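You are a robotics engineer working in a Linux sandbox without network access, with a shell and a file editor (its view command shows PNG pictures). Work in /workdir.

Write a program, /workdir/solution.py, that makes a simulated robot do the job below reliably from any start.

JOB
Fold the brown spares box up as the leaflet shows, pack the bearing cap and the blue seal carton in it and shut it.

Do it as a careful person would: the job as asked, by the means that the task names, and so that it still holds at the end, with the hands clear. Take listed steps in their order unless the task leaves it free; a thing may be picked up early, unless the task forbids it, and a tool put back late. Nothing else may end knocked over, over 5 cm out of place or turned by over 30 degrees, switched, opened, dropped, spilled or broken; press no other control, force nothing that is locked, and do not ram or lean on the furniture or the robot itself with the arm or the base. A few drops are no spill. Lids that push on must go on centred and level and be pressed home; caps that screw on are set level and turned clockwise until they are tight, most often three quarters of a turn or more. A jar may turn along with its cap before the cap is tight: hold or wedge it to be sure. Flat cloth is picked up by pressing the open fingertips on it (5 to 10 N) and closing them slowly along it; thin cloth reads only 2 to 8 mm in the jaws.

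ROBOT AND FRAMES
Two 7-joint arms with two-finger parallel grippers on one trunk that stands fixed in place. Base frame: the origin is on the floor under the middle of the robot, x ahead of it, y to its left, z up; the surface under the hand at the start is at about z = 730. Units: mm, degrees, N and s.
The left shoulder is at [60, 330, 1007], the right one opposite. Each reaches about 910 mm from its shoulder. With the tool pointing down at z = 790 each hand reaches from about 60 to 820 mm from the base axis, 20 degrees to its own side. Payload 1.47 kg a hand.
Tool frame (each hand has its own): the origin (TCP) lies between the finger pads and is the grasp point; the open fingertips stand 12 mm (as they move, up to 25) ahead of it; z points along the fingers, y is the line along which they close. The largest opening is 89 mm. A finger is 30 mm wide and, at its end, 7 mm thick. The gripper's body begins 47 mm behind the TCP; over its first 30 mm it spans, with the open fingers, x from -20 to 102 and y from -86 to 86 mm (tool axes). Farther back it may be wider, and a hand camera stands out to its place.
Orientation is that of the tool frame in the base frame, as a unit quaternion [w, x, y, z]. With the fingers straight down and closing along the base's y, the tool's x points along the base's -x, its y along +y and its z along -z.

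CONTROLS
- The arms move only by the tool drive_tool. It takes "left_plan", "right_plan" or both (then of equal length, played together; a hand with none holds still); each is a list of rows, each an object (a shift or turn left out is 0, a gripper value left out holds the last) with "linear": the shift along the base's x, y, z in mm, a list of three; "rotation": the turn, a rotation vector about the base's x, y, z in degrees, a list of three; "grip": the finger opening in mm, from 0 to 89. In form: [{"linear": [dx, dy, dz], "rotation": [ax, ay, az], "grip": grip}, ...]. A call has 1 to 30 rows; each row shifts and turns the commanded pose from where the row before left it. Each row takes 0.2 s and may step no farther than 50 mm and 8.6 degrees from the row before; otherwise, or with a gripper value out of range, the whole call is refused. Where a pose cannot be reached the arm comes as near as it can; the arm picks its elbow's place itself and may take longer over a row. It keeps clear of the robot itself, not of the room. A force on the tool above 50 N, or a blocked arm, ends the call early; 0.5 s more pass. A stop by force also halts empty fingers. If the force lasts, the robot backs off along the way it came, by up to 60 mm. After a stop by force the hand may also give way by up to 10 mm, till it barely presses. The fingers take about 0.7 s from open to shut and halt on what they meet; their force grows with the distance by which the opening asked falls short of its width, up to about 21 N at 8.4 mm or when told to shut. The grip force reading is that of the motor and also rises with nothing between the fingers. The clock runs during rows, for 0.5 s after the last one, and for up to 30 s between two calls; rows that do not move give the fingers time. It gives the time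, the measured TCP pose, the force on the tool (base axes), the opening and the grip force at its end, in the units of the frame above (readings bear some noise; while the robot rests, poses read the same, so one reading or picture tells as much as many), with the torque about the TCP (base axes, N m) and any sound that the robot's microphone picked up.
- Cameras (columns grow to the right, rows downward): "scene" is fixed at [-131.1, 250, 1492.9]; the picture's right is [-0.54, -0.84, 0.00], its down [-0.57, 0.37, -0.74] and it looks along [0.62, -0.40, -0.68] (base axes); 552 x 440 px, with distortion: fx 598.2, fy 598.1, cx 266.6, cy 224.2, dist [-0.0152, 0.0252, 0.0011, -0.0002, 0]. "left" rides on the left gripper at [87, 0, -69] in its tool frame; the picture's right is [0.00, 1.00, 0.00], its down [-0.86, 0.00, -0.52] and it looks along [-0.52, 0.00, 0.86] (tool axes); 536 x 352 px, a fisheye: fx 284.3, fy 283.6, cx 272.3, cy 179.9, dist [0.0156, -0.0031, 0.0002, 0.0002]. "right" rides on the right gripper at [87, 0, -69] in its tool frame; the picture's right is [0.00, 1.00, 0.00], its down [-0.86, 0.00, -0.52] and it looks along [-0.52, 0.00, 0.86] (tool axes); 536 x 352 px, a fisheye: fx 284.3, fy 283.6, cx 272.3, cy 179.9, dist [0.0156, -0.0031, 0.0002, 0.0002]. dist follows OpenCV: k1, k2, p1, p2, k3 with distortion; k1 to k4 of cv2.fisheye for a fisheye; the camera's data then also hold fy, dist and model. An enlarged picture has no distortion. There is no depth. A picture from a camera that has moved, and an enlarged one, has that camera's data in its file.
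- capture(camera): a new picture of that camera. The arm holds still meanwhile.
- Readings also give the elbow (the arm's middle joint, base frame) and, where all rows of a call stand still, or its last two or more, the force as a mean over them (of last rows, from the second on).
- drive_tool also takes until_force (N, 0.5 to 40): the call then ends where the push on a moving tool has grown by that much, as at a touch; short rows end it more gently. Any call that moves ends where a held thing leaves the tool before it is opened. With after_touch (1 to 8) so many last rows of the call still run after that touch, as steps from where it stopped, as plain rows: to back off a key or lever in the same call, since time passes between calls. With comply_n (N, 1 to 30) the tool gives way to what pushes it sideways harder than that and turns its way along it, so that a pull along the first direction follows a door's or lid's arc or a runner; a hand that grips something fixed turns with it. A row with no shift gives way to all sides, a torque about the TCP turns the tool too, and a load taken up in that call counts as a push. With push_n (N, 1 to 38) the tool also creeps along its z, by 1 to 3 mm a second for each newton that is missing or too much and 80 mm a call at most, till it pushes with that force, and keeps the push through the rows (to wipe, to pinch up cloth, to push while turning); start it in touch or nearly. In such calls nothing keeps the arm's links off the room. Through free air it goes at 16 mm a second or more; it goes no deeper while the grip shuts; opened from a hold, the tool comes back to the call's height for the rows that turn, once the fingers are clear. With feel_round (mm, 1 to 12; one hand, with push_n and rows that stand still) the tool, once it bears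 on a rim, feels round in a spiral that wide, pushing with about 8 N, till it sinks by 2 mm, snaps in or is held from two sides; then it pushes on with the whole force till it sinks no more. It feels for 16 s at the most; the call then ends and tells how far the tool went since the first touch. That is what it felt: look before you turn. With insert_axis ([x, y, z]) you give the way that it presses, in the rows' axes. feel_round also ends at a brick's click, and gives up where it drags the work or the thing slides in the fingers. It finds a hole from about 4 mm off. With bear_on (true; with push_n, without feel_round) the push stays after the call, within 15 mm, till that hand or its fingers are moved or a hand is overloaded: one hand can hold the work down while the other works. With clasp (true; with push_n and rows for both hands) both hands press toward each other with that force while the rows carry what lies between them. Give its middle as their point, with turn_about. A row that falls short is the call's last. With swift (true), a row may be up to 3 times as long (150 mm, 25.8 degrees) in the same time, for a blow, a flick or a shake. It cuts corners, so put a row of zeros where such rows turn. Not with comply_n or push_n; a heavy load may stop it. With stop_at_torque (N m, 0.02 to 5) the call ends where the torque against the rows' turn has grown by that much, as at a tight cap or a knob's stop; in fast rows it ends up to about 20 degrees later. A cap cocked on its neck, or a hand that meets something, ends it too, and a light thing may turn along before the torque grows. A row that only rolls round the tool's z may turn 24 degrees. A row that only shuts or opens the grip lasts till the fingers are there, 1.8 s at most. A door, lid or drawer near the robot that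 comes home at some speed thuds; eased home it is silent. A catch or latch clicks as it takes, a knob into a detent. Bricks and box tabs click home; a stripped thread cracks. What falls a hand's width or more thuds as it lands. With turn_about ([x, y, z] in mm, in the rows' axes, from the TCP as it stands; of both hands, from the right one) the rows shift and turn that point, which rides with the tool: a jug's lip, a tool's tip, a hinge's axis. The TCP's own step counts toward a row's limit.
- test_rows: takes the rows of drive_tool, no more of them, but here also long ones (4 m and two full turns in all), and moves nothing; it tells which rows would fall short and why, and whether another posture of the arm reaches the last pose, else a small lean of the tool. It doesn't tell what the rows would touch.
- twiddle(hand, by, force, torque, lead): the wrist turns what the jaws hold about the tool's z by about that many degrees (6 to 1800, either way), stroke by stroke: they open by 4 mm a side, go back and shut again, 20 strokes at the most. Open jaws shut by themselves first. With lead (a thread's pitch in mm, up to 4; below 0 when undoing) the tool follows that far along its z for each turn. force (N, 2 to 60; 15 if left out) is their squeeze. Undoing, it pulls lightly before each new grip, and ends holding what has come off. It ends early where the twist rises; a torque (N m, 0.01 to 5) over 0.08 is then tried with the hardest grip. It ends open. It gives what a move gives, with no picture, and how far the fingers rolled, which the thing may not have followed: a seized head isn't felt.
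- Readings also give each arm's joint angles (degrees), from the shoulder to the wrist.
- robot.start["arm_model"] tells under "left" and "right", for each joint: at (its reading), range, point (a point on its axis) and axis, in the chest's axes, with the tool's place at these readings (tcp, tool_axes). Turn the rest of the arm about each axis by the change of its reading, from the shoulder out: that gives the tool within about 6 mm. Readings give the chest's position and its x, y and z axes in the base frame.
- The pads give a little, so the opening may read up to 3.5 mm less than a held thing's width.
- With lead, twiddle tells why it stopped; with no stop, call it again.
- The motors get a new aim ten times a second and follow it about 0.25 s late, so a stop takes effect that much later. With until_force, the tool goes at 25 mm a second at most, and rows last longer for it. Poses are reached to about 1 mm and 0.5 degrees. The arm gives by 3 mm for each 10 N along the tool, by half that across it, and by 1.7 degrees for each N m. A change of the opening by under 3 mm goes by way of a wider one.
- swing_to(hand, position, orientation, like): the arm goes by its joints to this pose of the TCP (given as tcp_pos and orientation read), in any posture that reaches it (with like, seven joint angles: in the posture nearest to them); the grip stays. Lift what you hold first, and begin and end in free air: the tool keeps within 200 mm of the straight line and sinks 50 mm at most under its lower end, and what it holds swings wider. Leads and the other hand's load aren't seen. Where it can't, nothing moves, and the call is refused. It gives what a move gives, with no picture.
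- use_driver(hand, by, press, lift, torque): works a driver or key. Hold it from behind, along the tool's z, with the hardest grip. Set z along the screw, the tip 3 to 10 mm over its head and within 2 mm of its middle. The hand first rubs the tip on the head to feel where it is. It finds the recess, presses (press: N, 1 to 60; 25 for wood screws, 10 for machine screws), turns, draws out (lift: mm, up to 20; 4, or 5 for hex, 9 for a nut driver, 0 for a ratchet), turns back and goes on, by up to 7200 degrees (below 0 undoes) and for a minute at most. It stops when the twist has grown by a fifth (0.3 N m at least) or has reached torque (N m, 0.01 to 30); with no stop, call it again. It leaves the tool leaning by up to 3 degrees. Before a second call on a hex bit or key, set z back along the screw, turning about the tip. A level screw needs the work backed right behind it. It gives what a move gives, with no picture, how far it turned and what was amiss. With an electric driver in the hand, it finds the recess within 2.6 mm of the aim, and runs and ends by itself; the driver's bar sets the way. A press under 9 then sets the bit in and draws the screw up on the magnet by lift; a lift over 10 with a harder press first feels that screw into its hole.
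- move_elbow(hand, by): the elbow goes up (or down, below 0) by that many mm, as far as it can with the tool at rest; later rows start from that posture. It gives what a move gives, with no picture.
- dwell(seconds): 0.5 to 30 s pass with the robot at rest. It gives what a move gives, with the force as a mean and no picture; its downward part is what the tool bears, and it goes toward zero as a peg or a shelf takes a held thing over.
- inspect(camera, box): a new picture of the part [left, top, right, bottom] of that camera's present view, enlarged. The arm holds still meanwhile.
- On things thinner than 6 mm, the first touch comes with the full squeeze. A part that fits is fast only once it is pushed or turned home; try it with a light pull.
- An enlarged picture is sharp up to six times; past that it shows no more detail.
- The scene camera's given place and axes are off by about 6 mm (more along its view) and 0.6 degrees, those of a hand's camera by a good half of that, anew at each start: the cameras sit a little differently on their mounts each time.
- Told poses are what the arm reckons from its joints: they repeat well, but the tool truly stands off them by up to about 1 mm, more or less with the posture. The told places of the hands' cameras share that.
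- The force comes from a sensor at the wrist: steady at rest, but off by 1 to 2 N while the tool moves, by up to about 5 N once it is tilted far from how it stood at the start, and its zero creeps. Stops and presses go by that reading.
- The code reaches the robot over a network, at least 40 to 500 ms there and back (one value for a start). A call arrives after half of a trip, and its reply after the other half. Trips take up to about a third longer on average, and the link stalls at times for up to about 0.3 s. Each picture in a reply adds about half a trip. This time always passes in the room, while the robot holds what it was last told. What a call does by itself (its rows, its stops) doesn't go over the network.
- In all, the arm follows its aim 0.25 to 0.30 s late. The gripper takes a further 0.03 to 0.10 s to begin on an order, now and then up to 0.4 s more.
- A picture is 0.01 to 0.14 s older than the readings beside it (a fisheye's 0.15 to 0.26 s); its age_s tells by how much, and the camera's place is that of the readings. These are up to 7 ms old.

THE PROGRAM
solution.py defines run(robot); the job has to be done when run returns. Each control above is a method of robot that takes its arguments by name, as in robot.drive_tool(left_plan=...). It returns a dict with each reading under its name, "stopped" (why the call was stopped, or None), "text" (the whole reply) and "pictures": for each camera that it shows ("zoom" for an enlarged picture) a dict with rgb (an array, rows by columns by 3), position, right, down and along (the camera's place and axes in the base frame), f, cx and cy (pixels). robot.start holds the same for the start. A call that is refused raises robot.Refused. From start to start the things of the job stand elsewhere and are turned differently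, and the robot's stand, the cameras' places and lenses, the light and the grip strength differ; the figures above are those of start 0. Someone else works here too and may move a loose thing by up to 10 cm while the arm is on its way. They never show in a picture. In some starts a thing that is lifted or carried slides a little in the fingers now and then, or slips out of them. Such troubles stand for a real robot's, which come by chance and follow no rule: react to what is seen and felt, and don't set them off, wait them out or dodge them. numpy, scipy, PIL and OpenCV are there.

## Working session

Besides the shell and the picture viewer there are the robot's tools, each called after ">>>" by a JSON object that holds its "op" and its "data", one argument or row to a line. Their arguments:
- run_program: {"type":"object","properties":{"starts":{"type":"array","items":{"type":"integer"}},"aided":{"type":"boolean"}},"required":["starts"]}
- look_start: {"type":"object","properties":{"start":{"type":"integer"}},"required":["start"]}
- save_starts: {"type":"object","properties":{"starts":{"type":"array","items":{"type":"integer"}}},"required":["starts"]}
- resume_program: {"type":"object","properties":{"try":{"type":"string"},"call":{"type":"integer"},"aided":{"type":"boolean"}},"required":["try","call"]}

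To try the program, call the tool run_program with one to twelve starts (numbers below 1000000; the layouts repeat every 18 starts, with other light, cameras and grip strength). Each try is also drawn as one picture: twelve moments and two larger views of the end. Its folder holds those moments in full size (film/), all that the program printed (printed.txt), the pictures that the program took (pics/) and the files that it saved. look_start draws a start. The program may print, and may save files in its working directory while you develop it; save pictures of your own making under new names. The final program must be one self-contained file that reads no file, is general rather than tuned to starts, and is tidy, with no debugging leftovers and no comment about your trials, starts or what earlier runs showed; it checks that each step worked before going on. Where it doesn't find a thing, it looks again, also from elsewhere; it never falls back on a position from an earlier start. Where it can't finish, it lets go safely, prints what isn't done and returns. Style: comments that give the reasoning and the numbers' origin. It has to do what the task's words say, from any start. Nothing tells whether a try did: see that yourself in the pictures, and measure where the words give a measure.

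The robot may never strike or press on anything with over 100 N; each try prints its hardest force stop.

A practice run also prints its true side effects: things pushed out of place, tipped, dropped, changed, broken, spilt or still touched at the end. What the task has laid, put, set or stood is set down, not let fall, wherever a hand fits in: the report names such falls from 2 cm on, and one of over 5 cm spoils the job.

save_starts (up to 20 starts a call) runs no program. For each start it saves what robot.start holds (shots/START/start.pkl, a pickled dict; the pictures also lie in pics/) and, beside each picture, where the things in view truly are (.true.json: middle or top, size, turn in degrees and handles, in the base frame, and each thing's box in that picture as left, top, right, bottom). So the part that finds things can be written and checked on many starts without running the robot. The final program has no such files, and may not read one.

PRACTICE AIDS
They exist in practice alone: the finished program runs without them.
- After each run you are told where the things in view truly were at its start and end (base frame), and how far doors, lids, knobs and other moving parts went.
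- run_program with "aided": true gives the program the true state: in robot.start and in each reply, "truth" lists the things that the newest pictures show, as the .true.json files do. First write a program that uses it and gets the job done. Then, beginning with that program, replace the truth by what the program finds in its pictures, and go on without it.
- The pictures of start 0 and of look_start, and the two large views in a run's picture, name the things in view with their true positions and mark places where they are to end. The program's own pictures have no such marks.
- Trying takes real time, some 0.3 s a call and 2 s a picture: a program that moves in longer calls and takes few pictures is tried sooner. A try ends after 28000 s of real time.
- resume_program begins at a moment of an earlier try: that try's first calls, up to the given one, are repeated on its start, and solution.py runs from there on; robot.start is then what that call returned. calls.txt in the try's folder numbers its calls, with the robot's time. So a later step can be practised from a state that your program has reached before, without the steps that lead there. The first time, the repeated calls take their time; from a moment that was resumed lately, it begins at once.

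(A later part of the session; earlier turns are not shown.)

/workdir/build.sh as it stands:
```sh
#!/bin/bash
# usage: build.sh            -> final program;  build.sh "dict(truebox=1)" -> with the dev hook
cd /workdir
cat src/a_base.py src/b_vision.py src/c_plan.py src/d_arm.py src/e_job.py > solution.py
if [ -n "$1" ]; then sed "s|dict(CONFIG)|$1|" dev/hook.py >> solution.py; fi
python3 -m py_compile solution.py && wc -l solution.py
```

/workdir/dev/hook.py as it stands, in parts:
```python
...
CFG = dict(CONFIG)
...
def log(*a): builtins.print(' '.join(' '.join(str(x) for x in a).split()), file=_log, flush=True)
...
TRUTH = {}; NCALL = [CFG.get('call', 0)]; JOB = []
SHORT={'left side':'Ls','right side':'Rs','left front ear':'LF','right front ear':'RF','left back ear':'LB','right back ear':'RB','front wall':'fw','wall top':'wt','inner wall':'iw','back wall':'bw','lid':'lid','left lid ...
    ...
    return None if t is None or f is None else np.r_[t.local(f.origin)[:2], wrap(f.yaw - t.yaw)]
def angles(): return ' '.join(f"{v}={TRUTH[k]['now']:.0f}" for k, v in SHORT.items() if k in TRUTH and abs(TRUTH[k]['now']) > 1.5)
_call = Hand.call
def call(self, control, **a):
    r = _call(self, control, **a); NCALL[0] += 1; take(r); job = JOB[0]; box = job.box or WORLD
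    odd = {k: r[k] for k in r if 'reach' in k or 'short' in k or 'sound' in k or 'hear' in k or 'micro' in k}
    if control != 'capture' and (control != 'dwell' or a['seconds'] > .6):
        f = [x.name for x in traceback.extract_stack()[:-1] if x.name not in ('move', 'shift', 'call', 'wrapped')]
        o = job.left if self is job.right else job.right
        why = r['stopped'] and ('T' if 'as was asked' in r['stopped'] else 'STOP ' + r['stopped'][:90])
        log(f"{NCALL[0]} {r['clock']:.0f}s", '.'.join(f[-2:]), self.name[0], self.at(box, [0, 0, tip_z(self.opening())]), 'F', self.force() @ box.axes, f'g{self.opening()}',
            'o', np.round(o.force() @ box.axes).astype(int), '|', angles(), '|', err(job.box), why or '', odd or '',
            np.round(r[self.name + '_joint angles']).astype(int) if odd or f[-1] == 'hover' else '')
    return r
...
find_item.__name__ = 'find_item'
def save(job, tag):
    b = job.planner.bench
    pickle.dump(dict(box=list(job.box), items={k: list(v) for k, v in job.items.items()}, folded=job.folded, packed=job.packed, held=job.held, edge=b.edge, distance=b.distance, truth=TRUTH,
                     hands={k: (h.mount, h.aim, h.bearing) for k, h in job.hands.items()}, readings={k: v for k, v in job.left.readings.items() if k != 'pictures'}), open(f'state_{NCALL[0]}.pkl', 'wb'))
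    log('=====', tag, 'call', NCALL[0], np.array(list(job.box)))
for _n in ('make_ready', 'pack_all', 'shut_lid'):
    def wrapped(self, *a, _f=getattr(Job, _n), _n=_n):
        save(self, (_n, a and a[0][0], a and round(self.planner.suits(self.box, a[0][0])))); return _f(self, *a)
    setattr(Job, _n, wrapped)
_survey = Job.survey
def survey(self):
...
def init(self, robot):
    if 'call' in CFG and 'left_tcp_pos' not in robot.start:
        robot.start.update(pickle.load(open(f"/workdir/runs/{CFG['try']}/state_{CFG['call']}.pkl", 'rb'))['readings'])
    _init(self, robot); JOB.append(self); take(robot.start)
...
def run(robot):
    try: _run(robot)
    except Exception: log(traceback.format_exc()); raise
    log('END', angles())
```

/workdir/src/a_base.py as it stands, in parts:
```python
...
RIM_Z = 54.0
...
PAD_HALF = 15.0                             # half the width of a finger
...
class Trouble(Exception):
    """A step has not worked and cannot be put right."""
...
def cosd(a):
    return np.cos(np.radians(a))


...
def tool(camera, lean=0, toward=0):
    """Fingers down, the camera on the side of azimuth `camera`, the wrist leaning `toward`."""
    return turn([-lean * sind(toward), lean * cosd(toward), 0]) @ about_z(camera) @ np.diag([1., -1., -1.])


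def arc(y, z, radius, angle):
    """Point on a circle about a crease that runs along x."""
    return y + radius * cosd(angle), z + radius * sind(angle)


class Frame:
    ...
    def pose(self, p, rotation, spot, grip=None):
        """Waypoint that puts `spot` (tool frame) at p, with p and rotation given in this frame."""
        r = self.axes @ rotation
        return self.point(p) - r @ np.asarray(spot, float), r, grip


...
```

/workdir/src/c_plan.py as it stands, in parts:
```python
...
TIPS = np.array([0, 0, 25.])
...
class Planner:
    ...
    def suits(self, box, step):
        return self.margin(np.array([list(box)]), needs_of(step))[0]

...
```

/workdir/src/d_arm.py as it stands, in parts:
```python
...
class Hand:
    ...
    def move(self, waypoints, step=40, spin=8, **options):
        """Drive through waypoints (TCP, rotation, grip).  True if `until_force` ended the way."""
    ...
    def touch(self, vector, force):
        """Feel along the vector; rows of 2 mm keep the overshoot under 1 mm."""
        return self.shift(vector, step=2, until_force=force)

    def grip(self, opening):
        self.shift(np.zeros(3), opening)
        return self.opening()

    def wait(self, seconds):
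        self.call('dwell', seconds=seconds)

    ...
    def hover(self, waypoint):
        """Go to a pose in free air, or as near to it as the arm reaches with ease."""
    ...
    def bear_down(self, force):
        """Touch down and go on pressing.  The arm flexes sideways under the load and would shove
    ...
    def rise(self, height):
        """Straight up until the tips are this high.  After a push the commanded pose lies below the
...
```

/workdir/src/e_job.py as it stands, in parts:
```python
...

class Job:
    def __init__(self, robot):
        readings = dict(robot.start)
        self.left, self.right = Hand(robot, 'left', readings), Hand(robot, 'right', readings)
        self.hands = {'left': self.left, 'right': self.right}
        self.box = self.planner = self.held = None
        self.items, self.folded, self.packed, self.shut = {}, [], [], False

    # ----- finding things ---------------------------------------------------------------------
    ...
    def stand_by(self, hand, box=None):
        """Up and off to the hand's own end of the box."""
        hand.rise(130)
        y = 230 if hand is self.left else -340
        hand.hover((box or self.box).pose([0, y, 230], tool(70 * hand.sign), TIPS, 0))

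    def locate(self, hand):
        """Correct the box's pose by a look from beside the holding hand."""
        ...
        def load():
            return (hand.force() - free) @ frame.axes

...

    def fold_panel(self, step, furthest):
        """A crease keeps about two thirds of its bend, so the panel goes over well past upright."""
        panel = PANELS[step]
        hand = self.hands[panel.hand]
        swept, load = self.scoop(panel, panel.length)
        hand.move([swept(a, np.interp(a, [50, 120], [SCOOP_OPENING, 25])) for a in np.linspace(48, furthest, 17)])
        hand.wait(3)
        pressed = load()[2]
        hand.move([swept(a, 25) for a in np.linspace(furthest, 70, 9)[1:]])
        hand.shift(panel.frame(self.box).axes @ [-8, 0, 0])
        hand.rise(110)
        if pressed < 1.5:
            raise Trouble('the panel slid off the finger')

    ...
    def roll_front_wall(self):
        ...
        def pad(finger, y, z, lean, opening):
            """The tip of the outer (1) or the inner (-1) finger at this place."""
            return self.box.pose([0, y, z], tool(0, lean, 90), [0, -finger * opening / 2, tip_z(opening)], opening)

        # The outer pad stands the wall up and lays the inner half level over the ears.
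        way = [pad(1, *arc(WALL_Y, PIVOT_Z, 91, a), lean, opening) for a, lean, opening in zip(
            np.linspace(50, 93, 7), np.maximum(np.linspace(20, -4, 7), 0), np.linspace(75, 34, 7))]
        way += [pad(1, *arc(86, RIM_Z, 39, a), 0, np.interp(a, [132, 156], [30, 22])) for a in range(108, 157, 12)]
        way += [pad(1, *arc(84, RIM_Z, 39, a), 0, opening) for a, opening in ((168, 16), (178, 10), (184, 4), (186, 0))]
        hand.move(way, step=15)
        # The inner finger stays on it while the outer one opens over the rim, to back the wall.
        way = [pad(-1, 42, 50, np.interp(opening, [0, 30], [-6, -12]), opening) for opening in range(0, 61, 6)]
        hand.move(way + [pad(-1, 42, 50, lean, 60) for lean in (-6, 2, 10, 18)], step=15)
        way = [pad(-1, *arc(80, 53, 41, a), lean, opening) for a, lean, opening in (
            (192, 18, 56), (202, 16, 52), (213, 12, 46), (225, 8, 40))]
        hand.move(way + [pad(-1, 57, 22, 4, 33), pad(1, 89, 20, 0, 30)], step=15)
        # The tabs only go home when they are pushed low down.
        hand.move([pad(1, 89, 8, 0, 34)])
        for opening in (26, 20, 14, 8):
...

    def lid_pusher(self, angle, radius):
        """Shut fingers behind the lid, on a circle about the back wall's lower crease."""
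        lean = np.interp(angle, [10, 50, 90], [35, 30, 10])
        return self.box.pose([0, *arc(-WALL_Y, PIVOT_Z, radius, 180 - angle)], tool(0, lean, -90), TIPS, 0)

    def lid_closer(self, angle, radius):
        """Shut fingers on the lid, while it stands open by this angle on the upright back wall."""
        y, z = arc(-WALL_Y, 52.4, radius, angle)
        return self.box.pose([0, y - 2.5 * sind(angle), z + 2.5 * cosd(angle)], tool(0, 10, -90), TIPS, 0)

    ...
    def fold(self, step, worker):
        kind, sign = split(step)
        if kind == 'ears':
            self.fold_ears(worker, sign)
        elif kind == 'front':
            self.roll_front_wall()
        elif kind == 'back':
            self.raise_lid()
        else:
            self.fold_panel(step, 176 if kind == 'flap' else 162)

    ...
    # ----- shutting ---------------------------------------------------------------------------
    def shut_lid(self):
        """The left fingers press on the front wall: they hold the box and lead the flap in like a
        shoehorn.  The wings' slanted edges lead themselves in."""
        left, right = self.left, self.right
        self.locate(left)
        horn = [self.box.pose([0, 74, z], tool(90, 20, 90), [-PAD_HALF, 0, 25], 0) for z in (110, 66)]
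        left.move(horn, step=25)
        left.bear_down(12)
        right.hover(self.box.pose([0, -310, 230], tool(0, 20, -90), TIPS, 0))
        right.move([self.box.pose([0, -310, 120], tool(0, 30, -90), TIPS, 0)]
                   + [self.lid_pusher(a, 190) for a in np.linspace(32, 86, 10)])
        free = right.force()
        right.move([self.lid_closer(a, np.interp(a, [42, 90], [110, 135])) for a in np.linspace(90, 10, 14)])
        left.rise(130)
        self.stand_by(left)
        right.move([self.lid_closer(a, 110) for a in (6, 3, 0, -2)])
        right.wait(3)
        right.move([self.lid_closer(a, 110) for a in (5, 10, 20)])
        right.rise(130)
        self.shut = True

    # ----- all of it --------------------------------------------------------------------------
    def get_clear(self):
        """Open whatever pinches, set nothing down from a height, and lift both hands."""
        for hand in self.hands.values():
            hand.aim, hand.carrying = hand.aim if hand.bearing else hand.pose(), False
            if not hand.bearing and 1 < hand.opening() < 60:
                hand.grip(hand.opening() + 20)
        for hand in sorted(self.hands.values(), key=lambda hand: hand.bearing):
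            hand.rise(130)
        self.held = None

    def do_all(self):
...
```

```bash
cd /workdir
python3 - <<'E'
import re
p='/workdir/src/e_job.py'; s=open(p).read()
old=s[s.index("        # The inner finger stays on it while the outer one opens over the rim"):s.index("    def lid_pusher")]
new='''        # The inner finger holds it, sloping so that a slip draws the wall in, while the outer one
        # opens wide over the rim and comes back against the wall.
        rest = arc(84, RIM_Z, 37, 158)
        way = [pad(-1, *rest, 0, opening) for opening in range(0, 79, 6)]
        way += [pad(-1, *rest, 30, opening) for opening in range(78, 47, -6)]
        for angle, lean in ((170, 27), (182, 22), (192, 18), (202, 16), (213, 12), (225, 8)):
            y, z = arc(80, 53, 41, angle)
            way.append(pad(-1, y, z, lean, (90.5 - y) / cosd(lean)))
        hand.move(way + [pad(-1, 57, 22, 4, 33), pad(1, 89, 20, 0, 30)], step=15)
        # The tabs scrape over the floor, so they are pushed low down, and by the arm too if they stick.
        hand.move([pad(1, 89, 7, 0, opening) for opening in (34, 26, 20, 14, 8)])
        for lift in (0, 1, 2, 3):
            hand.move([pad(1, 85 + 2.5 * lift, 7 + 1.5 * lift, 0, 0)])
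            thickness = hand.grip(0)
            if thickness < 10.5:                    # wall, ear and inner wall: three cards
                break
        hand.move([pad(1, 83.5, 7, 0, 0)])
        hand.touch([0, 0, -4], 10)
        hand.move([pad(1, 95, 9, 0, 26), pad(1, 95, 70, 0, 26)])
        hand.move([self.box.pose([0, 77, 62], tool(0), TIPS, 0)])
        hand.touch([0, 0, -12], 15)
        hand.wait(1)
        hand.rise(110)
        if not 6 < thickness < 12.5:
            raise Trouble('the front wall is not locked')

'''
s=s.replace(old,new)
old=s[s.index("    def shut_lid(self):"):s.index("    # ----- all of it")]
new='''    def shut_lid(self):
        """The left fingers hold the box by its front wall while the lid comes over, then tuck the
        flap in.  The wings' slanted edges lead themselves in."""
        left, right = self.left, self.right
        self.locate(left)

        def tucker(y, z):
            return self.box.pose([0, y, z], tool(90, 20, 90), [-PAD_HALF, 0, 25], 0)

        left.move([tucker(74, 110), tucker(74, 66)], step=25)
        left.bear_down(12)
        right.hover(self.box.pose([0, -310, 230], tool(0, 20, -90), TIPS, 0))
        right.move([self.box.pose([0, -310, 100], tool(0, 30, -90), TIPS, 0)]
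                   + [self.lid_pusher(a, 190) for a in np.linspace(25, 86, 10)])
        for a in (80,70,60,50,42): right.move([self.lid_closer(a, np.interp(a, [42, 90], [110, 135]))])
        left.rise(68)
        left.move([tucker(110, 68)])
        for a in (35,30,25,19): right.move([self.lid_closer(a, 110)])
        left.move([tucker(70, 68)], step=8)
        right.move([self.lid_closer(a, 110) for a in (16, 12)])
        left.move([tucker(100, 68)], step=8)
        self.stand_by(left)
        right.move([self.lid_closer(a, 110) for a in (9, 6, 3)])
        right.move([self.lid_closer(a, 110) for a in (1,)])
        right.move([self.lid_closer(a, 110) for a in (-2,)])
        right.wait(3)
        right.move([self.lid_closer(a, 110) for a in (5, 10, 20)])
        right.rise(130)
        right.wait(20)
        self.shut = True

'''
s=s.replace(old,new)
s=s.replace("""        hand.wait(3)
        pressed = load()[2]""","""        hand.wait(seconds)
        pressed = load()[2]""").replace("def fold_panel(self, step, furthest):","def fold_panel(self, step, furthest, seconds):")
s=s.replace("self.fold_panel(step, 176 if kind == 'flap' else 162)","self.fold_panel(step, *BENDS[kind])")
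s=s.replace("np.linspace(furthest, 70, 9)","np.linspace(furthest, 55, 9)")
s=s.replace("class Job:","BENDS = {'side': (162, 3), 'flap': (160, 0.5), 'wing': (150, 0.5)}\n\n\nclass Job:")
open(p,'w').write(s)

p='/workdir/dev/hook.py'; s=open(p).read()
s=s.replace("""    if 'call' in CFG and 'left_tcp_pos' not in robot.start:
""","""    if 'resume' in CFG and robot.start['clock'] > 0:
        st = lambda t: pickle.load(open(f"/workdir/runs/{t[0]}/state_{t[1]}.pkl", 'rb'))
        t = min(CFG['resume'], key=lambda t: abs(st(t)['readings']['clock'] - robot.start['clock']))
        CFG['try'], CFG['call'] = t[:2]; NCALL[0] = t[1]
        if len(t) > 2: CFG.update(t[2])
    BENDS.update(CFG.get('bends', {}))
    if 'call' in CFG and 'left_tcp_pos' not in robot.start:
""")
s=s.replace("""round(self.planner.suits(self.box, a[0][0])))); return _f(self, *a)""","""round(self.planner.suits(self.box, a[0][0]))))
        if CFG.get('stop') in (_n, a and a[0][0]): raise Stop()
        return _f(self, *a)""")
s=s.replace("def save(job, tag):","class Stop(Exception): pass\ndef save(job, tag):")
s=s.replace("    except Exception: log","    except Stop: pass\n    except Exception: log")
s=s.replace("""def angles(): return ' '.join(f"{v}={TRUTH[k]['now']:.0f}" for k, v in SHORT.items() if k in TRUTH and abs(TRUTH[k]['now']) > 1.5)""",
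"""LAST = {}
def angles(all=False):
    out = [(v, round(TRUTH[k]['now'])) for k, v in SHORT.items() if k in TRUTH]
    s = ' '.join(f"{v}={n}" for v, n in out if (abs(n) > 1.5 if all else abs(n - LAST.get(v, 0)) >= 1))
    LAST.update(out); return s""")
s=s.replace("log('END', angles())","log('END', angles(True))").replace("NCALL[0], np.array(list(job.box)))","NCALL[0], np.array(list(job.box)), angles(True))")
s=s.replace("if odd or f[-1] == 'hover' else ''","if any('reach' in k or 'short' in k for k in odd) else ''")
open(p,'w').write(s)
E
./build.sh "dict(truebox=1,trueitems=1,resume=[('041_start16',98,dict(stop='flap')),('041_start3',102,dict(stop='flap')),('041_start13',137)])"
```

```text
1355 solution.py
```

>>> {"op": "resume_program", "data": {
  "try": "041_start16",
  "call": 98,
  "aided": true
}}

```text
start 16: the program ran to its end; ended at 496 s after 139 calls; force stops 0; side effects: none; picture: runs/042_start16/film.png
truly, at the start (base frame, mm): brown spares box middle [520.0, -34.0, 731.0], turned 175.0 degrees; bearing cap middle [403.0, 305.0, 742.0], turned -150.0 degrees; brown spares box inside top [519.0, -36.0, 733.0], turned 175.0 degrees; blue seal carton middle [596.0, 217.0, 741.0], turned 127.0 degrees; brown spares box right back ear middle [384.0, -135.0, 731.0], turned to 0.0 degrees (shut 90.0, open 0.0); brown spares box back wall middle [510.0, -146.0, 731.0], turned to -0.0 degrees (shut 90.0, open 0.0); brown spares box right side middle [393.0, -23.0, 731.0], turned to 0.0 degrees (shut 90.0, open 0.0); brown spares box right lid wing middle [384.0, -246.0, 731.0], turned to 0.0 degrees (shut 90.0, open 0.0); brown spares box lid middle [501.0, -253.0, 731.0], turned to 0.0 degrees (shut 90.0, open 0.0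); brown spares box left back ear middle [637.0, -157.0, 731.0], turned to 0.0 degrees (shut 90.0, open 0.0); brown spares box right front ear middle [403.0, 89.0, 731.0], turned to -0.0 degrees (shut 90.0, open 0.0); brown spares box front wall middle [529.0, 78.0, 731.0], turned to -0.0 degrees (shut 90.0, open 0.0); brown spares box left side middle [646.0, -45.0, 731.0], turned to 0.0 degrees (shut 90.0, open 0.0); brown spares box left lid wing middle [617.0, -266.0, 731.0], turned to 0.0 degrees (shut 90.0, open 0.0); brown spares box wall top middle [532.0, 106.0, 731.0], turned to -0.0 degrees (shut 90.0, open 0.0); brown spares box lid flap middle [492.0, -355.0, 731.0], turned to 0.0 degrees (shut 90.0, open 0.0)
truly, at the end (base frame, mm): brown spares box middle [506.0, -37.0, 732.0], turned 175.0 degrees; bearing cap middle [403.0, 305.0, 742.0], turned -150.0 degrees; brown spares box inside top [506.0, -39.0, 733.0], turned 175.0 degrees; blue seal carton middle [596.0, 217.0, 741.0], turned 127.0 degrees; brown spares box inner wall middle [518.0, 96.0, 790.0], turned to 1.3 degrees (shut 90.0, open 0.0); brown spares box wall top middle [517.0, 93.0, 762.0], turned to 52.1 degrees (shut 90.0, open 0.0); brown spares box front wall middle [515.0, 71.0, 745.0], turned to 31.3 degrees (shut 90.0, open 0.0); brown spares box left back ear middle [575.0, -127.0, 760.0], turned to 88.9 degrees (shut 90.0, open 0.0); brown spares box left front ear middle [589.0, 40.0, 760.0], turned to 89.2 degrees (shut 90.0, open 0.0); brown spares box right back ear middle [426.0, -116.0, 758.0], turned to 86.2 degrees (shut 90.0, open 0.0); brown spares box right front ear middle [441.0, 53.0, 758.0], turned to 86.9 degrees (shut 90.0, open 0.0); brown spares box left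 side middle [611.0, -46.0, 757.0], turned to 83.3 degrees (shut 90.0, open 0.0); brown spares box right side middle [405.0, -29.0, 757.0], turned to 88.1 degrees (shut 90.0, open 0.0); brown spares box back wall middle [497.0, -149.0, 732.0], turned to -0.0 degrees (shut 90.0, open 0.0); brown spares box lid middle [488.0, -256.0, 731.0], turned to 0.0 degrees (shut 90.0, open 0.0); brown spares box left lid wing middle [605.0, -269.0, 732.0], turned to 0.1 degrees (shut 90.0, open 0.0)
truly, parts that move: brown spares box right back ear turns from 90 (shut) to 0 (open) degrees: 0 at the start, -54.5 to 152.6 on the way, 86.2 at the end; brown spares box back wall turns from 90 (shut) to 0 (open) degrees: -0 at the start, -0 to 0.2 on the way, -0 at the end; brown spares box right side turns from 90 (shut) to 0 (open) degrees: 0 at the start, 0 to 153.7 on the way, 88.1 at the end; brown spares box right lid wing turns from 90 (shut) to 0 (open) degrees: 0 at the start, 0 to 0 on the way, 0 at the end; brown spares box lid turns from 90 (shut) to 0 (open) degrees: 0 at the start, -0.2 to 0 on the way, 0 at the end; brown spares box left back ear turns from 90 (shut) to 0 (open) degrees: 0 at the start, -27 to 155.4 on the way, 88.9 at the end; brown spares box right front ear turns from 90 (shut) to 0 (open) degrees: -0 at the start, -54.6 to 152.2 on the way, 86.9 at the end; brown spares box front wall turns from 90 (shut) to 0 (open) degrees: -0 at the start, -0 to 85.3 on the way, 31.3 at the end
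Trying again: the front wall is not locked
Trying again: the front wall is not locked
Not finished: the panel did not come up.  Folded: [('side', -1), ('side', 1), ('ears', -1), ('ears', 1)]; packed: []; the lid is not shut.
```

>>> {"op": "resume_program", "data": {
  "try": "041_start3",
  "call": 102,
  "aided": true
}}

```text
start 3: the program ran to its end; ended at 253 s after 35 calls; force stops 0; side effects: spares box is still touched; picture: runs/043_start3/film.png
truly, at the start (base frame, mm): brown spares box middle [455.0, -123.0, 731.0], turned -163.0 degrees; bearing cap middle [527.0, 169.0, 742.0], turned 110.0 degrees; brown spares box inside top [456.0, -124.0, 733.0], turned -163.0 degrees; blue seal carton middle [343.0, 176.0, 741.0], turned -13.0 degrees; brown spares box back wall middle [489.0, -230.0, 731.0], turned to -0.0 degrees (shut 90.0, open 0.0); brown spares box right side middle [334.0, -160.0, 731.0], turned to 0.0 degrees (shut 90.0, open 0.0); brown spares box inner wall middle [405.0, 39.0, 731.0], turned to -0.0 degrees (shut 90.0, open 0.0); brown spares box right back ear middle [367.0, -267.0, 731.0], turned to 0.0 degrees (shut 90.0, open 0.0); brown spares box front wall middle [422.0, -15.0, 731.0], turned to -0.0 degrees (shut 90.0, open 0.0); brown spares box left side middle [577.0, -85.0, 731.0], turned to 0.0 degrees (shut 90.0, open 0.0); brown spares box wall top middle [414.0, 12.0, 731.0], turned to -0.0 degrees (shut 90.0, open 0.0); brown spares box right front ear middle [301.0, -53.0, 731.0], turned to -0.0 degrees (shut 90.0, open 0.0); brown spares box left back ear middle [610.0, -192.0, 731.0], turned to 0.0 degrees (shut 90.0, open 0.0); brown spares box lid middle [520.0, -332.0, 731.0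], turned to 0.0 degrees (shut 90.0, open 0.0); brown spares box left front ear middle [544.0, 22.0, 731.0], turned to -0.0 degrees (shut 90.0, open 0.0); brown spares box right lid wing middle [409.0, -370.0, 731.0], turned to 0.0 degrees (shut 90.0, open 0.0)
truly, at the end (base frame, mm): brown spares box middle [456.0, -120.0, 731.0], turned -162.0 degrees; bearing cap middle [527.0, 169.0, 742.0], turned 110.0 degrees; brown spares box inside top [457.0, -121.0, 733.0], turned -162.0 degrees; blue seal carton middle [343.0, 176.0, 741.0], turned -13.0 degrees; brown spares box wall top middle [430.0, -40.0, 783.0], turned to 81.0 degrees (shut 90.0, open 0.0); brown spares box back wall middle [491.0, -226.0, 731.0], turned to 0.2 degrees (shut 90.0, open 0.0); brown spares box left back ear middle [552.0, -177.0, 758.0], turned to 87.1 degrees (shut 90.0, open 0.0); brown spares box right back ear middle [413.0, -224.0, 757.0], turned to 85.0 degrees (shut 90.0, open 0.0); brown spares box inner wall middle [431.0, -44.0, 758.0], turned to 98.1 degrees (shut 90.0, open 0.0); brown spares box front wall middle [429.0, -37.0, 757.0], turned to 89.5 degrees (shut 90.0, open 0.0); brown spares box left side middle [553.0, -88.0, 757.0], turned to 88.8 degrees (shut 90.0, open 0.0); brown spares box right side middle [360.0, -151.0, 757.0], turned to 89.8 degrees (shut 90.0, open 0.0); brown spares box left front ear middle [499.0, -18.0, 758.0], turned to 89.6 degrees (shut 90.0, open 0.0); brown spares box right front ear middle [361.0, -63.0, 757.0], turned to 89.6 degrees (shut 90.0, open 0.0); brown spares box lid middle [524.0, -328.0, 732.0], turned to -0.2 degrees (shut 90.0, open 0.0); brown spares box left lid wing middle [636.0, -295.0, 732.0], turned to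 0.1 degrees (shut 90.0, open 0.0)
truly, parts that move: brown spares box back wall turns from 90 (shut) to 0 (open) degrees: -0 at the start, -0 to 0.2 on the way, 0.2 at the end; brown spares box right side turns from 90 (shut) to 0 (open) degrees: 0 at the start, 0 to 154.5 on the way, 89.8 at the end; brown spares box inner wall turns from 90 (shut) to 0 (open) degrees: -0 at the start, -0 to 109.7 on the way, 98.1 at the end; brown spares box right back ear turns from 90 (shut) to 0 (open) degrees: 0 at the start, -57.5 to 152.2 on the way, 85 at the end; brown spares box front wall turns from 90 (shut) to 0 (open) degrees: -0 at the start, -0 to 90 on the way, 89.5 at the end; brown spares box left side turns from 90 (shut) to 0 (open) degrees: 0 at the start, 0 to 146.9 on the way, 88.8 at the end; brown spares box wall top turns from 90 (shut) to 0 (open) degrees: -0 at the start, -0 to 97.2 on the way, 81 at the end; brown spares box right front ear turns from 90 (shut) to 0 (open) degrees: -0 at the start, -57.5 to 152.5 on the way, 89.6 at the end
```

>>> {"op": "resume_program", "data": {
  "try": "041_start13",
  "call": 137,
  "aided": true
}}

```text
start 13: the program ran to its end; ended at 567 s after 171 calls; force stops 1, the hardest at 50 N; side effects: spares box lid is still touched; picture: runs/044_start13/film.png
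truly, at the start (base frame, mm): brown spares box middle [508.0, -164.0, 731.0], turned -171.0 degrees; bearing cap middle [677.0, 141.0, 742.0], turned -42.0 degrees; brown spares box inside top [509.0, -165.0, 733.0], turned -171.0 degrees; blue seal carton middle [515.0, 129.0, 741.0], turned 132.0 degrees; brown spares box lid middle [541.0, -380.0, 731.0], turned to 0.0 degrees (shut 90.0, open 0.0); brown spares box back wall middle [525.0, -275.0, 731.0], turned to -0.0 degrees (shut 90.0, open 0.0); brown spares box left lid wing middle [657.0, -366.0, 731.0], turned to 0.0 degrees (shut 90.0, open 0.0); brown spares box right lid wing middle [426.0, -401.0, 731.0], turned to 0.0 degrees (shut 90.0, open 0.0); brown spares box left back ear middle [651.0, -255.0, 731.0], turned to 0.0 degrees (shut 90.0, open 0.0); brown spares box lid flap middle [557.0, -482.0, 731.0], turned to 0.0 degrees (shut 90.0, open 0.0); brown spares box right back ear middle [400.0, -293.0, 731.0], turned to 0.0 degrees (shut 90.0, open 0.0); brown spares box left side middle [634.0, -144.0, 731.0], turned to 0.0 degrees (shut 90.0, open 0.0); brown spares box right side middle [383.0, -183.0, 731.0], turned to 0.0 degrees (shut 90.0, open 0.0); brown spares box inner wall middle [483.0, 4.0, 731.0], turned to -0.0 degrees (shut 90.0, open 0.0); brown spares box wall top middle [487.0, -24.0, 731.0], turned to -0.0 degrees (shut 90.0, open 0.0); brown spares box front wall middle [491.0, -52.0, 731.0], turned to -0.0 degrees (shut 90.0, open 0.0)
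truly, at the end (base frame, mm): brown spares box middle [496.0, -111.0, 731.0], turned -170.0 degrees; bearing cap middle [464.0, -130.0, 745.0], turned 100.0 degrees; brown spares box inside top [497.0, -112.0, 733.0], turned -170.0 degrees; blue seal carton middle [525.0, -116.0, 744.0], turned -170.0 degrees; brown spares box lid middle [502.0, -145.0, 846.0], turned to 38.4 degrees (shut 90.0, open 0.0); brown spares box lid flap middle [491.0, -78.0, 898.0], turned to 85.5 degrees (shut 90.0, open 0.0); brown spares box wall top middle [482.0, -28.0, 783.0], turned to 81.4 degrees (shut 90.0, open 0.0); brown spares box right lid wing middle [397.0, -147.0, 837.0], turned to 69.6 degrees (shut 90.0, open 0.0); brown spares box left lid wing middle [601.0, -111.0, 837.0], turned to 73.0 degrees (shut 90.0, open 0.0); brown spares box inner wall middle [483.0, -32.0, 758.0], turned to 97.7 degrees (shut 90.0, open 0.0); brown spares box front wall middle [481.0, -25.0, 757.0], turned to 89.5 degrees (shut 90.0, open 0.0); brown spares box back wall middle [511.0, -196.0, 757.0], turned to 90.5 degrees (shut 90.0, open 0.0); brown spares box right back ear middle [438.0, -205.0, 758.0], turned to 90.0 degrees (shut 90.0, open 0.0); brown spares box left back ear middle [583.0, -180.0, 758.0], turned to 90.2 degrees (shut 90.0, open 0.0); brown spares box right side middle [396.0, -128.0, 757.0], turned to 88.9 degrees (shut 90.0, open 0.0); brown spares box left side middle [597.0, -93.0, 757.0], turned to 88.9 degrees (shut 90.0, open 0.0)
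truly, parts that move: brown spares box lid turns from 90 (shut) to 0 (open) degrees: 0 at the start, -0.2 to 40.8 on the way, 38.4 at the end; brown spares box back wall turns from 90 (shut) to 0 (open) degrees: -0 at the start, -0.2 to 90.7 on the way, 90.5 at the end; brown spares box left lid wing turns from 90 (shut) to 0 (open) degrees: 0 at the start, 0 to 142.6 on the way, 73 at the end; brown spares box right lid wing turns from 90 (shut) to 0 (open) degrees: 0 at the start, -0.1 to 143.6 on the way, 69.6 at the end; brown spares box left back ear turns from 90 (shut) to 0 (open) degrees: 0 at the start, -26.2 to 154.7 on the way, 90.2 at the end; brown spares box lid flap turns from 90 (shut) to 0 (open) degrees: 0 at the start, 0 to 159.4 on the way, 85.5 at the end; brown spares box right back ear turns from 90 (shut) to 0 (open) degrees: 0 at the start, -54.5 to 152.2 on the way, 90 at the end; brown spares box left side turns from 90 (shut) to 0 (open) degrees: 0 at the start, 0 to 145.8 on the way, 88.9 at the end
Not finished: the left arm was stopped in row 2 (left hand): the force on the tool passed its limit at 50 N (the readings are from after the stop); the commanded pose is now the measured one.  Folded: [('side', 1), ('side', -1), ('ears', -1), ('ears', 1), 'front', 'flap', ('wing', 1), ('wing', -1), 'back']; packed: ['bearing cap', 'seal carton']; the lid is not shut.
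```

```bash
cd /workdir && cat > dev/lg.sh <<'E'
#!/bin/bash
# lg.sh run from to : compact log between two patterns
sed -n "/$2/,/$3/p" /workdir/runs/$1*/log.txt | grep -v "right_sides\|stand_by\|^fit\|^located" | sed 's/fold\.//; s/do_all\.//; s/roll_front_wall/rfw/; s/STOP stopped in/STOP/; s/ \+/ /g; s/\[ /[/g' | cut -c1-${4:-150}
E
chmod +x dev/lg.sh; dev/lg.sh 042 "rfw.scoop\|wall.scoop" PRINT | head -30; echo; dev/lg.sh 043 "fold.roll" END; echo; dev/lg.sh 044 "===== .*shut" END; grep ===== runs/044*/log.txt
```

```text
110 238s rfw.scoop l [2.3 148.8 11.8] F [-0.4 0.1 0. ] g74.4 o [0 1 27] | | [0. 0. 0.]
111 240s scoop.touch l [2.4 148.4 6.1] F [-0.2 -0.1 0.5] g74.8 o [-1 1 27] | | [0. 0. 0.] T
112 241s rfw.scoop l [3.2 164.8 7. ] F [-0.4 -0.2 0.2] g74.4 o [-1 1 27] | | [0. 0. 0.]
113 242s scoop.touch l [3.7 164.8 3.1] F [0. -0.3 0.6] g74.4 o [-1 1 27] | | [0. 0. 0.]
114 243s rfw.scoop l [3.5 164.9 3. ] F [0.1 -0.3 0.7] g74.4 o [0 1 27] | | [0. 0. 0.]
115 245s scoop.touch l [4.4 157.7 3.1] F [0.5 1.2 0. ] g74.8 o [-1 1 27] | | [0. 0. 0.] T
116 246s rfw.scoop l [4.2 156.1 3.2] F [1.5 8.2 1.2] g76.4 o [-1 1 28] | | [0. 0. 0.]
117 253s rfw.scoop l [-1.6 142.3 54.7] F [-0.8 8.3 1.7] g76.8 o [-1 -1 27] | fw=13 wt=14 iw=13 | [0.1 0.9 -0. ]
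118 256s rfw.scoop l [-0.8 122.5 68.9] F [0.8 4. 0.6] g75.7 o [-1 0 28] | fw=31 wt=13 iw=12 | [0.1 0.9 -0. ]
119 260s rfw l [-0.4 41.2 54.6] F [0.3 0. 2.4] g0.0 o [-1 -1 27] | Ls=88 RF=89 fw=83 wt=86 iw=10 | [0.1 0.9 -0. ] STOP row 17 (left hand): the held th
120 262s rfw l [-0.2 42.1 52.9] F [0.6 0.2 2.3] g0.0 o [-1 0 27] | Ls=89 Rs=89 LF=89 fw=82 wt=90 iw=9 | [0.1 0.9 -0. ] STOP row 1 (left hand): the hel
121 263s rfw l [-0.2 42.9 52.3] F [0.7 -0. 2.3] g0.0 o [-1 0 28] | wt=91 | [0.1 0.9 -0. ] STOP row 1 (left hand): the held thing left the tool; the co
122 264s rfw l [-0.3 43. 51.9] F [1.2 -0. 2.3] g0.0 o [-1 0 27] | wt=92 iw=8 | [0.1 0.9 -0. ] STOP row 1 (left hand): the held thing left the tool; th
123 266s rfw l [-0.1 42.8 50.7] F [-0.4 -1.6 3.6] g0.0 o [-1 0 27] | iw=9 | [0.1 0.9 -0. ]
124 272s rfw l [2. 70.9 28.7] F [-3.9 4.3 12.2] g46.0 o [-1 0 27] | Ls=83 Rs=88 fw=80 wt=56 iw=2 | [0.1 0.9 -0. ]
125 274s rfw l [2.4 72.5 26.9] F [-1.8 3.4 9.4] g45.6 o [-1 0 27] | LF=90 fw=85 wt=58 | [0.1 0.9 -0. ]
126 276s rfw l [2.8 84.9 15.4] F [-2.1 3.8 10.6] g51.2 o [-1 0 27] | RF=88 fw=68 wt=80 iw=6 | [0.1 0.9 -0. ]
127 277s rfw l [3. 85.7 15.7] F [-3.5 5.1 12.3] g49.7 o [-1 0 27] | RF=87 fw=67 wt=81 | [-0. 0.9 -0.1]
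128 278s rfw.grip l [3. 85.7 15.8] F [-2.5 5.6 11.6] g49.7 o [-1 0 27] | RF=88 | [-0. 0.9 -0.1]
129 279s rfw l [2.8 86.9 15.6] F [-1.1 3.6 8.6] g49.7 o [-1 0 27] | RF=87 fw=66 wt=82 | [-0. 0.9 -0.1]
130 280s rfw.grip l [2.8 87. 15.6] F [-2.2 4. 8.8] g49.7 o [-1 0 27] | wt=81 | [-0. 0.9 -0.1]
131 281s rfw l [2.6 88.7 14.9] F [1.3 0.7 3.4] g49.7 o [-1 0 27] | fw=64 wt=82 iw=7 | [-0. 0.9 -0.1]
132 282s rfw.grip l [2.6 89.1 14.9] F [1.4 1. 3. ] g49.7 o [-1 0 27] | | [-0. 0.9 -0.1]
133 283s rfw l [2.6 90.7 14.6] F [4.2 -0.9 0. ] g49.1 o [-2 0 28] | fw=62 wt=84 | [-0. 0.9 -0.1]
134 284s rfw.grip l [2.4 91.2 14.8] F [4. -1. 0.3] g49.1 o [-2 0 27] | | [-0. 0.9 -0.1]
135 285s rfw l [2.5 85.4 16.2] F [-3.1 6. 13.4] g50.1 o [-1 0 27] | RF=88 fw=68 wt=79 | [0.1 0.9 -0. ]
136 287s rfw.touch l [2.4 83.4 11.4] F [-0.2 3.2 9.3] g55.6 o [-1 0 27] | wt=85 | [-0. 0.9 -0.1]
137 289s rfw l [2.6 87.8 51.4] F [-4.5 11.4 17. ] g31.6 o [-1 0 27] | RF=87 fw=52 wt=93 iw=-2 | [0.1 0.9 -0. ] STOP row 3 (left hand): the held thing 
138 290s rfw l [0.3 76.3 63.9] F [4.1 1.9 3.1] g26.8 o [-2 0 28] | RF=88 fw=69 wt=67 iw=0 | [0.1 0.9 -0. ]
139 291s rfw l [0.2 71. 64.5] F [-3.7 5.4 18.7] g26.4 o [-1 0 27] | fw=74 wt=68 iw=-6 | [0.1 0.9 -0. ]

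123 231s rfw l [-0.2 42.5 54. ] F [-0.1 -2.6 4.4] g0.0 o [-1 -2 27] | Ls=88 Rs=88 LF=89 RF=89 fw=81 wt=86 iw=13 | [-0. 1.2 -0. ]
124 238s rfw l [1.1 70.3 25. ] F [0.1 -1. 5.4] g39.6 o [-3 -2 30] | Ls=90 Rs=90 LF=90 RF=90 fw=88 wt=97 iw=34 | [-0.1 1.1 -0. ]
125 239s rfw l [1.1 72. 23.7] F [0.1 -3.1 0.8] g31.2 o [-2 -1 27] | iw=44 | [-0.1 1.1 -0. ] STOP row 2 (left hand): the held thing left the tool; the 
126 240s rfw l [1. 72.3 23.7] F [0.5 -3.1 0.4] g31.2 o [-2 -1 27] | iw=45 | [-0.1 1.1 -0. ] STOP row 1 (left hand): the held thing left the tool; the 
127 241s rfw l [0.8 73.4 22.5] F [0.6 -2.6 4.2] g30.8 o [-2 -2 27] | iw=48 | [-0.1 1.1 -0. ]
128 243s rfw l [0.2 79.9 8.9] F [0.4 -10.4 1.2] g15.5 o [-2 -1 27] | fw=89 wt=73 iw=99 | [-0.1 0.7 -0.2]
129 244s rfw l [0.2 83.1 9.1] F [-0.2 -3.8 4.4] g9.2 o [-2 0 28] | Ls=89 fw=90 wt=70 iw=110 | [-0.3 0.3 -0. ]
130 245s rfw.grip l [0.2 83.2 9.1] F [0. -3.8 4.5] g9.2 o [-1 -1 27] | | [-0.3 0.3 -0. ]
131 245s rfw l [0.2 83.1 9.1] F [-0.5 -2.1 5.5] g9.2 o [-1 0 27] | wt=71 iw=109 | [-0.3 0.3 -0. ]
132 246s rfw.touch l [0.2 83.1 9.1] F [-2.1 1.9 13.4] g9.2 o [-1 -1 27] | | [-0.3 0.3 -0. ]
133 248s rfw l [0.5 83. 70.1] F [-0. -0.1 -0.2] g26.5 o [-1 -1 27] | wt=76 iw=103 | [-0.3 0.3 -0. ]
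134 249s rfw l [0.3 77.8 61. ] F [-0.2 -0. 0. ] g0.0 o [-2 -1 27] | iw=102 | [-0.3 0.3 -0. ]
135 251s rfw.touch l [0. 77. 53.6] F [-1.3 0.8 6.7] g0.0 o [-1 -1 27] | wt=81 iw=98 | [-0.3 0.3 -0. ] {'heard': 'click, click'}
136 252s rfw.wait l [0.1 76.9 53.6] F [-1.1 0.9 6.7] g0.0 o [-1 -1 27] | | [-0.3 0.3 -0. ]
137 253s rfw.rise l [-0.1 77.6 105.5] F [-0.4 0.3 -0.1] g0.0 o [-1 -1 27] | | [-0.3 0.3 -0. ]
===== ('make_ready', 'flap', 8) call 137 [455.9 -119.4 18.1] Ls=89 Rs=90 LF=90 RF=90 LB=87 RB=85 fw=90 wt=81 iw=98
END Ls=89 Rs=90 LF=90 RF=90 LB=87 RB=85 fw=90 wt=81 iw=98

===== ('shut_lid', (), ()) call 292 [495.4 -123.1 9. ] Ls=90 Rs=89 LF=90 RF=90 LB=87 RB=85 fw=90 wt=81 iw=98 bw=34 lid=12 Lw=75 Rw=72 fl=86
293 544s locate.hover l [-0.3 110.7 150.9] F [-0.7 0.7 0.2] g0.0 o [0 0 0] | | [0. 0. 0.]
296 547s shut_lid l [-0. 89.7 61.7] F [-0.4 1.3 0.4] g0.0 o [0 0 0] | | [0. 0.1 0. ]
297 549s bear_down.touch l [-0.6 88.9 52.4] F [-0.4 1.5 1.6] g0.0 o [0 0 0] | | [0. 0.1 0. ] T
298 551s shut_lid.bear_down l [-0.3 87.7 52. ] F [-3.8 3.6 11.2] g0.0 o [0 0 0] | lid=11 | [-0.2 0.3 -0.2]
299 553s shut_lid.bear_down l [-0.5 88.5 52.1] F [-0.4 2.6 12.1] g0.0 o [0 0 0] | | [-0.2 0.3 -0.2]
300 556s shut_lid.hover r [-2.1 -310.2 229.1] F [0.9 0.7 0.2] g0.0 o [0 2 12] | | [-0.2 0.3 -0.2]
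301 560s shut_lid r [-1.6 -99.8 189.2] F [-0.1 0.2 0.2] g0.0 o [0 1 11] | bw=75 lid=20 | [-0.1 0.5 -0.2]
302 561s shut_lid r [-0.4 -67. 179.3] F [0.3 0.2 -0.2] g0.0 o [-1 3 12] | bw=83 lid=23 | [-0.1 0.5 -0.2]
303 563s shut_lid r [-0.8 -46.2 169.5] F [0.2 -0.6 0.2] g0.0 o [0 3 12] | bw=89 lid=24 | [-0.1 0.5 -0.2]
304 564s shut_lid r [-0.5 -29.2 156.2] F [0.4 -0.8 0.5] g0.0 o [0 3 12] | bw=90 lid=31 | [-0.1 0.5 -0.2]
305 564s shut_lid r [-1. -15.5 141.2] F [0.8 -2. 1.2] g0.0 o [-1 3 12] | lid=40 | [-0.1 0.5 -0.2]
306 565s shut_lid r [2.1 -10.9 138.1] F [-7.7 -13.6 26.2] g0.0 o [0 4 12] | Ls=89 bw=91 lid=41 Lw=73 Rw=70 | [-2.3 -2.8 -1.2]
307 566s shut_lid.rise l [0.6 88.8 56.7] F [-2.2 1.4 7. ] g0.0 o [-1 0 0] | lid=39 | [-3. -11.4 -0.8] STOP row 2 (left hand): the force on the tool pa
PRINT Not finished: the left arm was stopped in row 2 (left hand): the force on the tool passed its limit at 50 N (the readings are from after the sto
308 567s get_clear.rise l [0.7 90.5 125.9] F [-0.3 1.3 0.7] g0.0 o [0 0 0] | LB=90 RB=90 bw=90 lid=38 | [-2.8 -12.2 -1. ]
END Ls=89 Rs=89 LF=90 RF=90 LB=90 RB=90 fw=90 wt=81 iw=98 bw=90 lid=38 Lw=73 Rw=70 fl=86
===== ('make_ready', 'flap', -4) call 137 [ 506.2 -160.6 8.8] Ls=89 Rs=90 LF=90 RF=90 LB=87 RB=85 fw=90 wt=78 iw=101
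===== ('make_ready', ('wing', 1), 19) call 172 [ 503.2 -133.2 8.7] Ls=90 Rs=90 LF=90 RF=90 LB=87 RB=85 fw=90 wt=80 iw=99 fl=78
===== ('make_ready', ('wing', -1), 20) call 188 [ 503. -132.7 8.7] Ls=90 Rs=89 LF=90 RF=90 LB=87 RB=85 fw=90 wt=80 iw=99 Lw=75 fl=78
===== ('make_ready', 'back', 36) call 221 [ 503.2 -132.6 7.8] Ls=90 Rs=89 LF=90 RF=90 LB=87 RB=85 fw=90 wt=80 iw=98 Lw=75 Rw=72 fl=78
===== ('pack_all', (), ()) call 245 [ 499.2 -127.7 8.7] Ls=90 Rs=89 LF=90 RF=90 LB=87 RB=85 fw=90 wt=81 iw=98 bw=36 lid=12 Lw=75 Rw=72 fl=86
===== ('shut_lid', (), ()) call 292 [ 495.4 -123.1 9. ] Ls=90 Rs=89 LF=90 RF=90 LB=87 RB=85 fw=90 wt=81 iw=98 bw=34 lid=12 Lw=75 Rw=72 fl=86
```

```bash
cd /workdir && grep -n "452 home" -A14 runs/038_start9/log.txt | cut -c1-200; grep -n -i "heard\|click" runs/03[3-8]_start9/log.txt | cut -c1-200; tail -30 runs/038_start9/solution.py | cut -c1-220; sed -n '450,466p' runs/038_start9/calls.txt
```

```text
24:452 home r[ 0.2 23.4 52.2] F[-0.4 0.8 3.3] g0.0 o[0 0 0]|Ls=89 Rs=89 LB=90 RB=90 fw=90 wt=80 iw=99 bw=90 lid=90 Lw=88 Rw=88 fl=90|[0 0] 172
25-r_width: 0.0
26-right_grasp_force: 17.4
27-right_joint angles: [46.0, 33.8, 1.0, 100.1, 8.2, 38.1, 48.9]
28-right_elbow: [202.9, -180.9, 1221.2]
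29-right joints allow a turn about the tool's z of: [150.0, -260.0]
30-chest position: [-0.1, 0.1, 1007.1]
31-chest axes: [[1.0, 0.0, 0.0], [0.0, 1.0, 0.0], [0.0, 0.0, 1.0]]
32-458 off r[ 0.5 -11.4 131.8] F[-0.4 0.4 0.8] g0.0 o[0 0 0]|Ls=89 Rs=89 LB=90 RB=90 fw=90 wt=80 iw=99 bw=90 lid=91 Lw=88 Rw=88 fl=90|[0 0] 172
33-465 end r[ 0.9 -70.7 212. ] F[-0.3 0.3 0.7] g0.0 o[ 0 0 -1]|Ls=89 Rs=89 LB=90 RB=90 fw=90 wt=80 iw=99 bw=90 lid=91 Lw=88 Rw=88 fl=90|[0 0] 172
import sys; sys.path.insert(0,'/workdir/dev')
from steps import *
def run(robot):
    b=Ex2(robot); b.cap('scene'); h='right'
    lid1(b,h); b.cap('scene'); b.c,b.B=truthframe(b)
    b.sync('left'); b.shift('left',[0,0,20],step=7); b.shift('left',[0,20,70]); b.sync('left')
    horn(b,'left'); b.cap('scene'); W=lid2(b,h); b.cap('scene'); b.cap('left')
    letgo(b,'left'); b.shift('left',[0,100,0])
    for t in (6,3,0,-2): r=b.path(h,[W(t,110)]); b.st('home',h)
    print(r['text'][-300:])
    b.note(robot.dwell(seconds=3))
    b.path(h,[W(t,110) for t in (5,10,20,30,45)]); b.st('off',h); b.shift(h,[0,-60,80]);b.note(robot.dwell(seconds=5)); b.cap('scene'); b.st('end',h)
```

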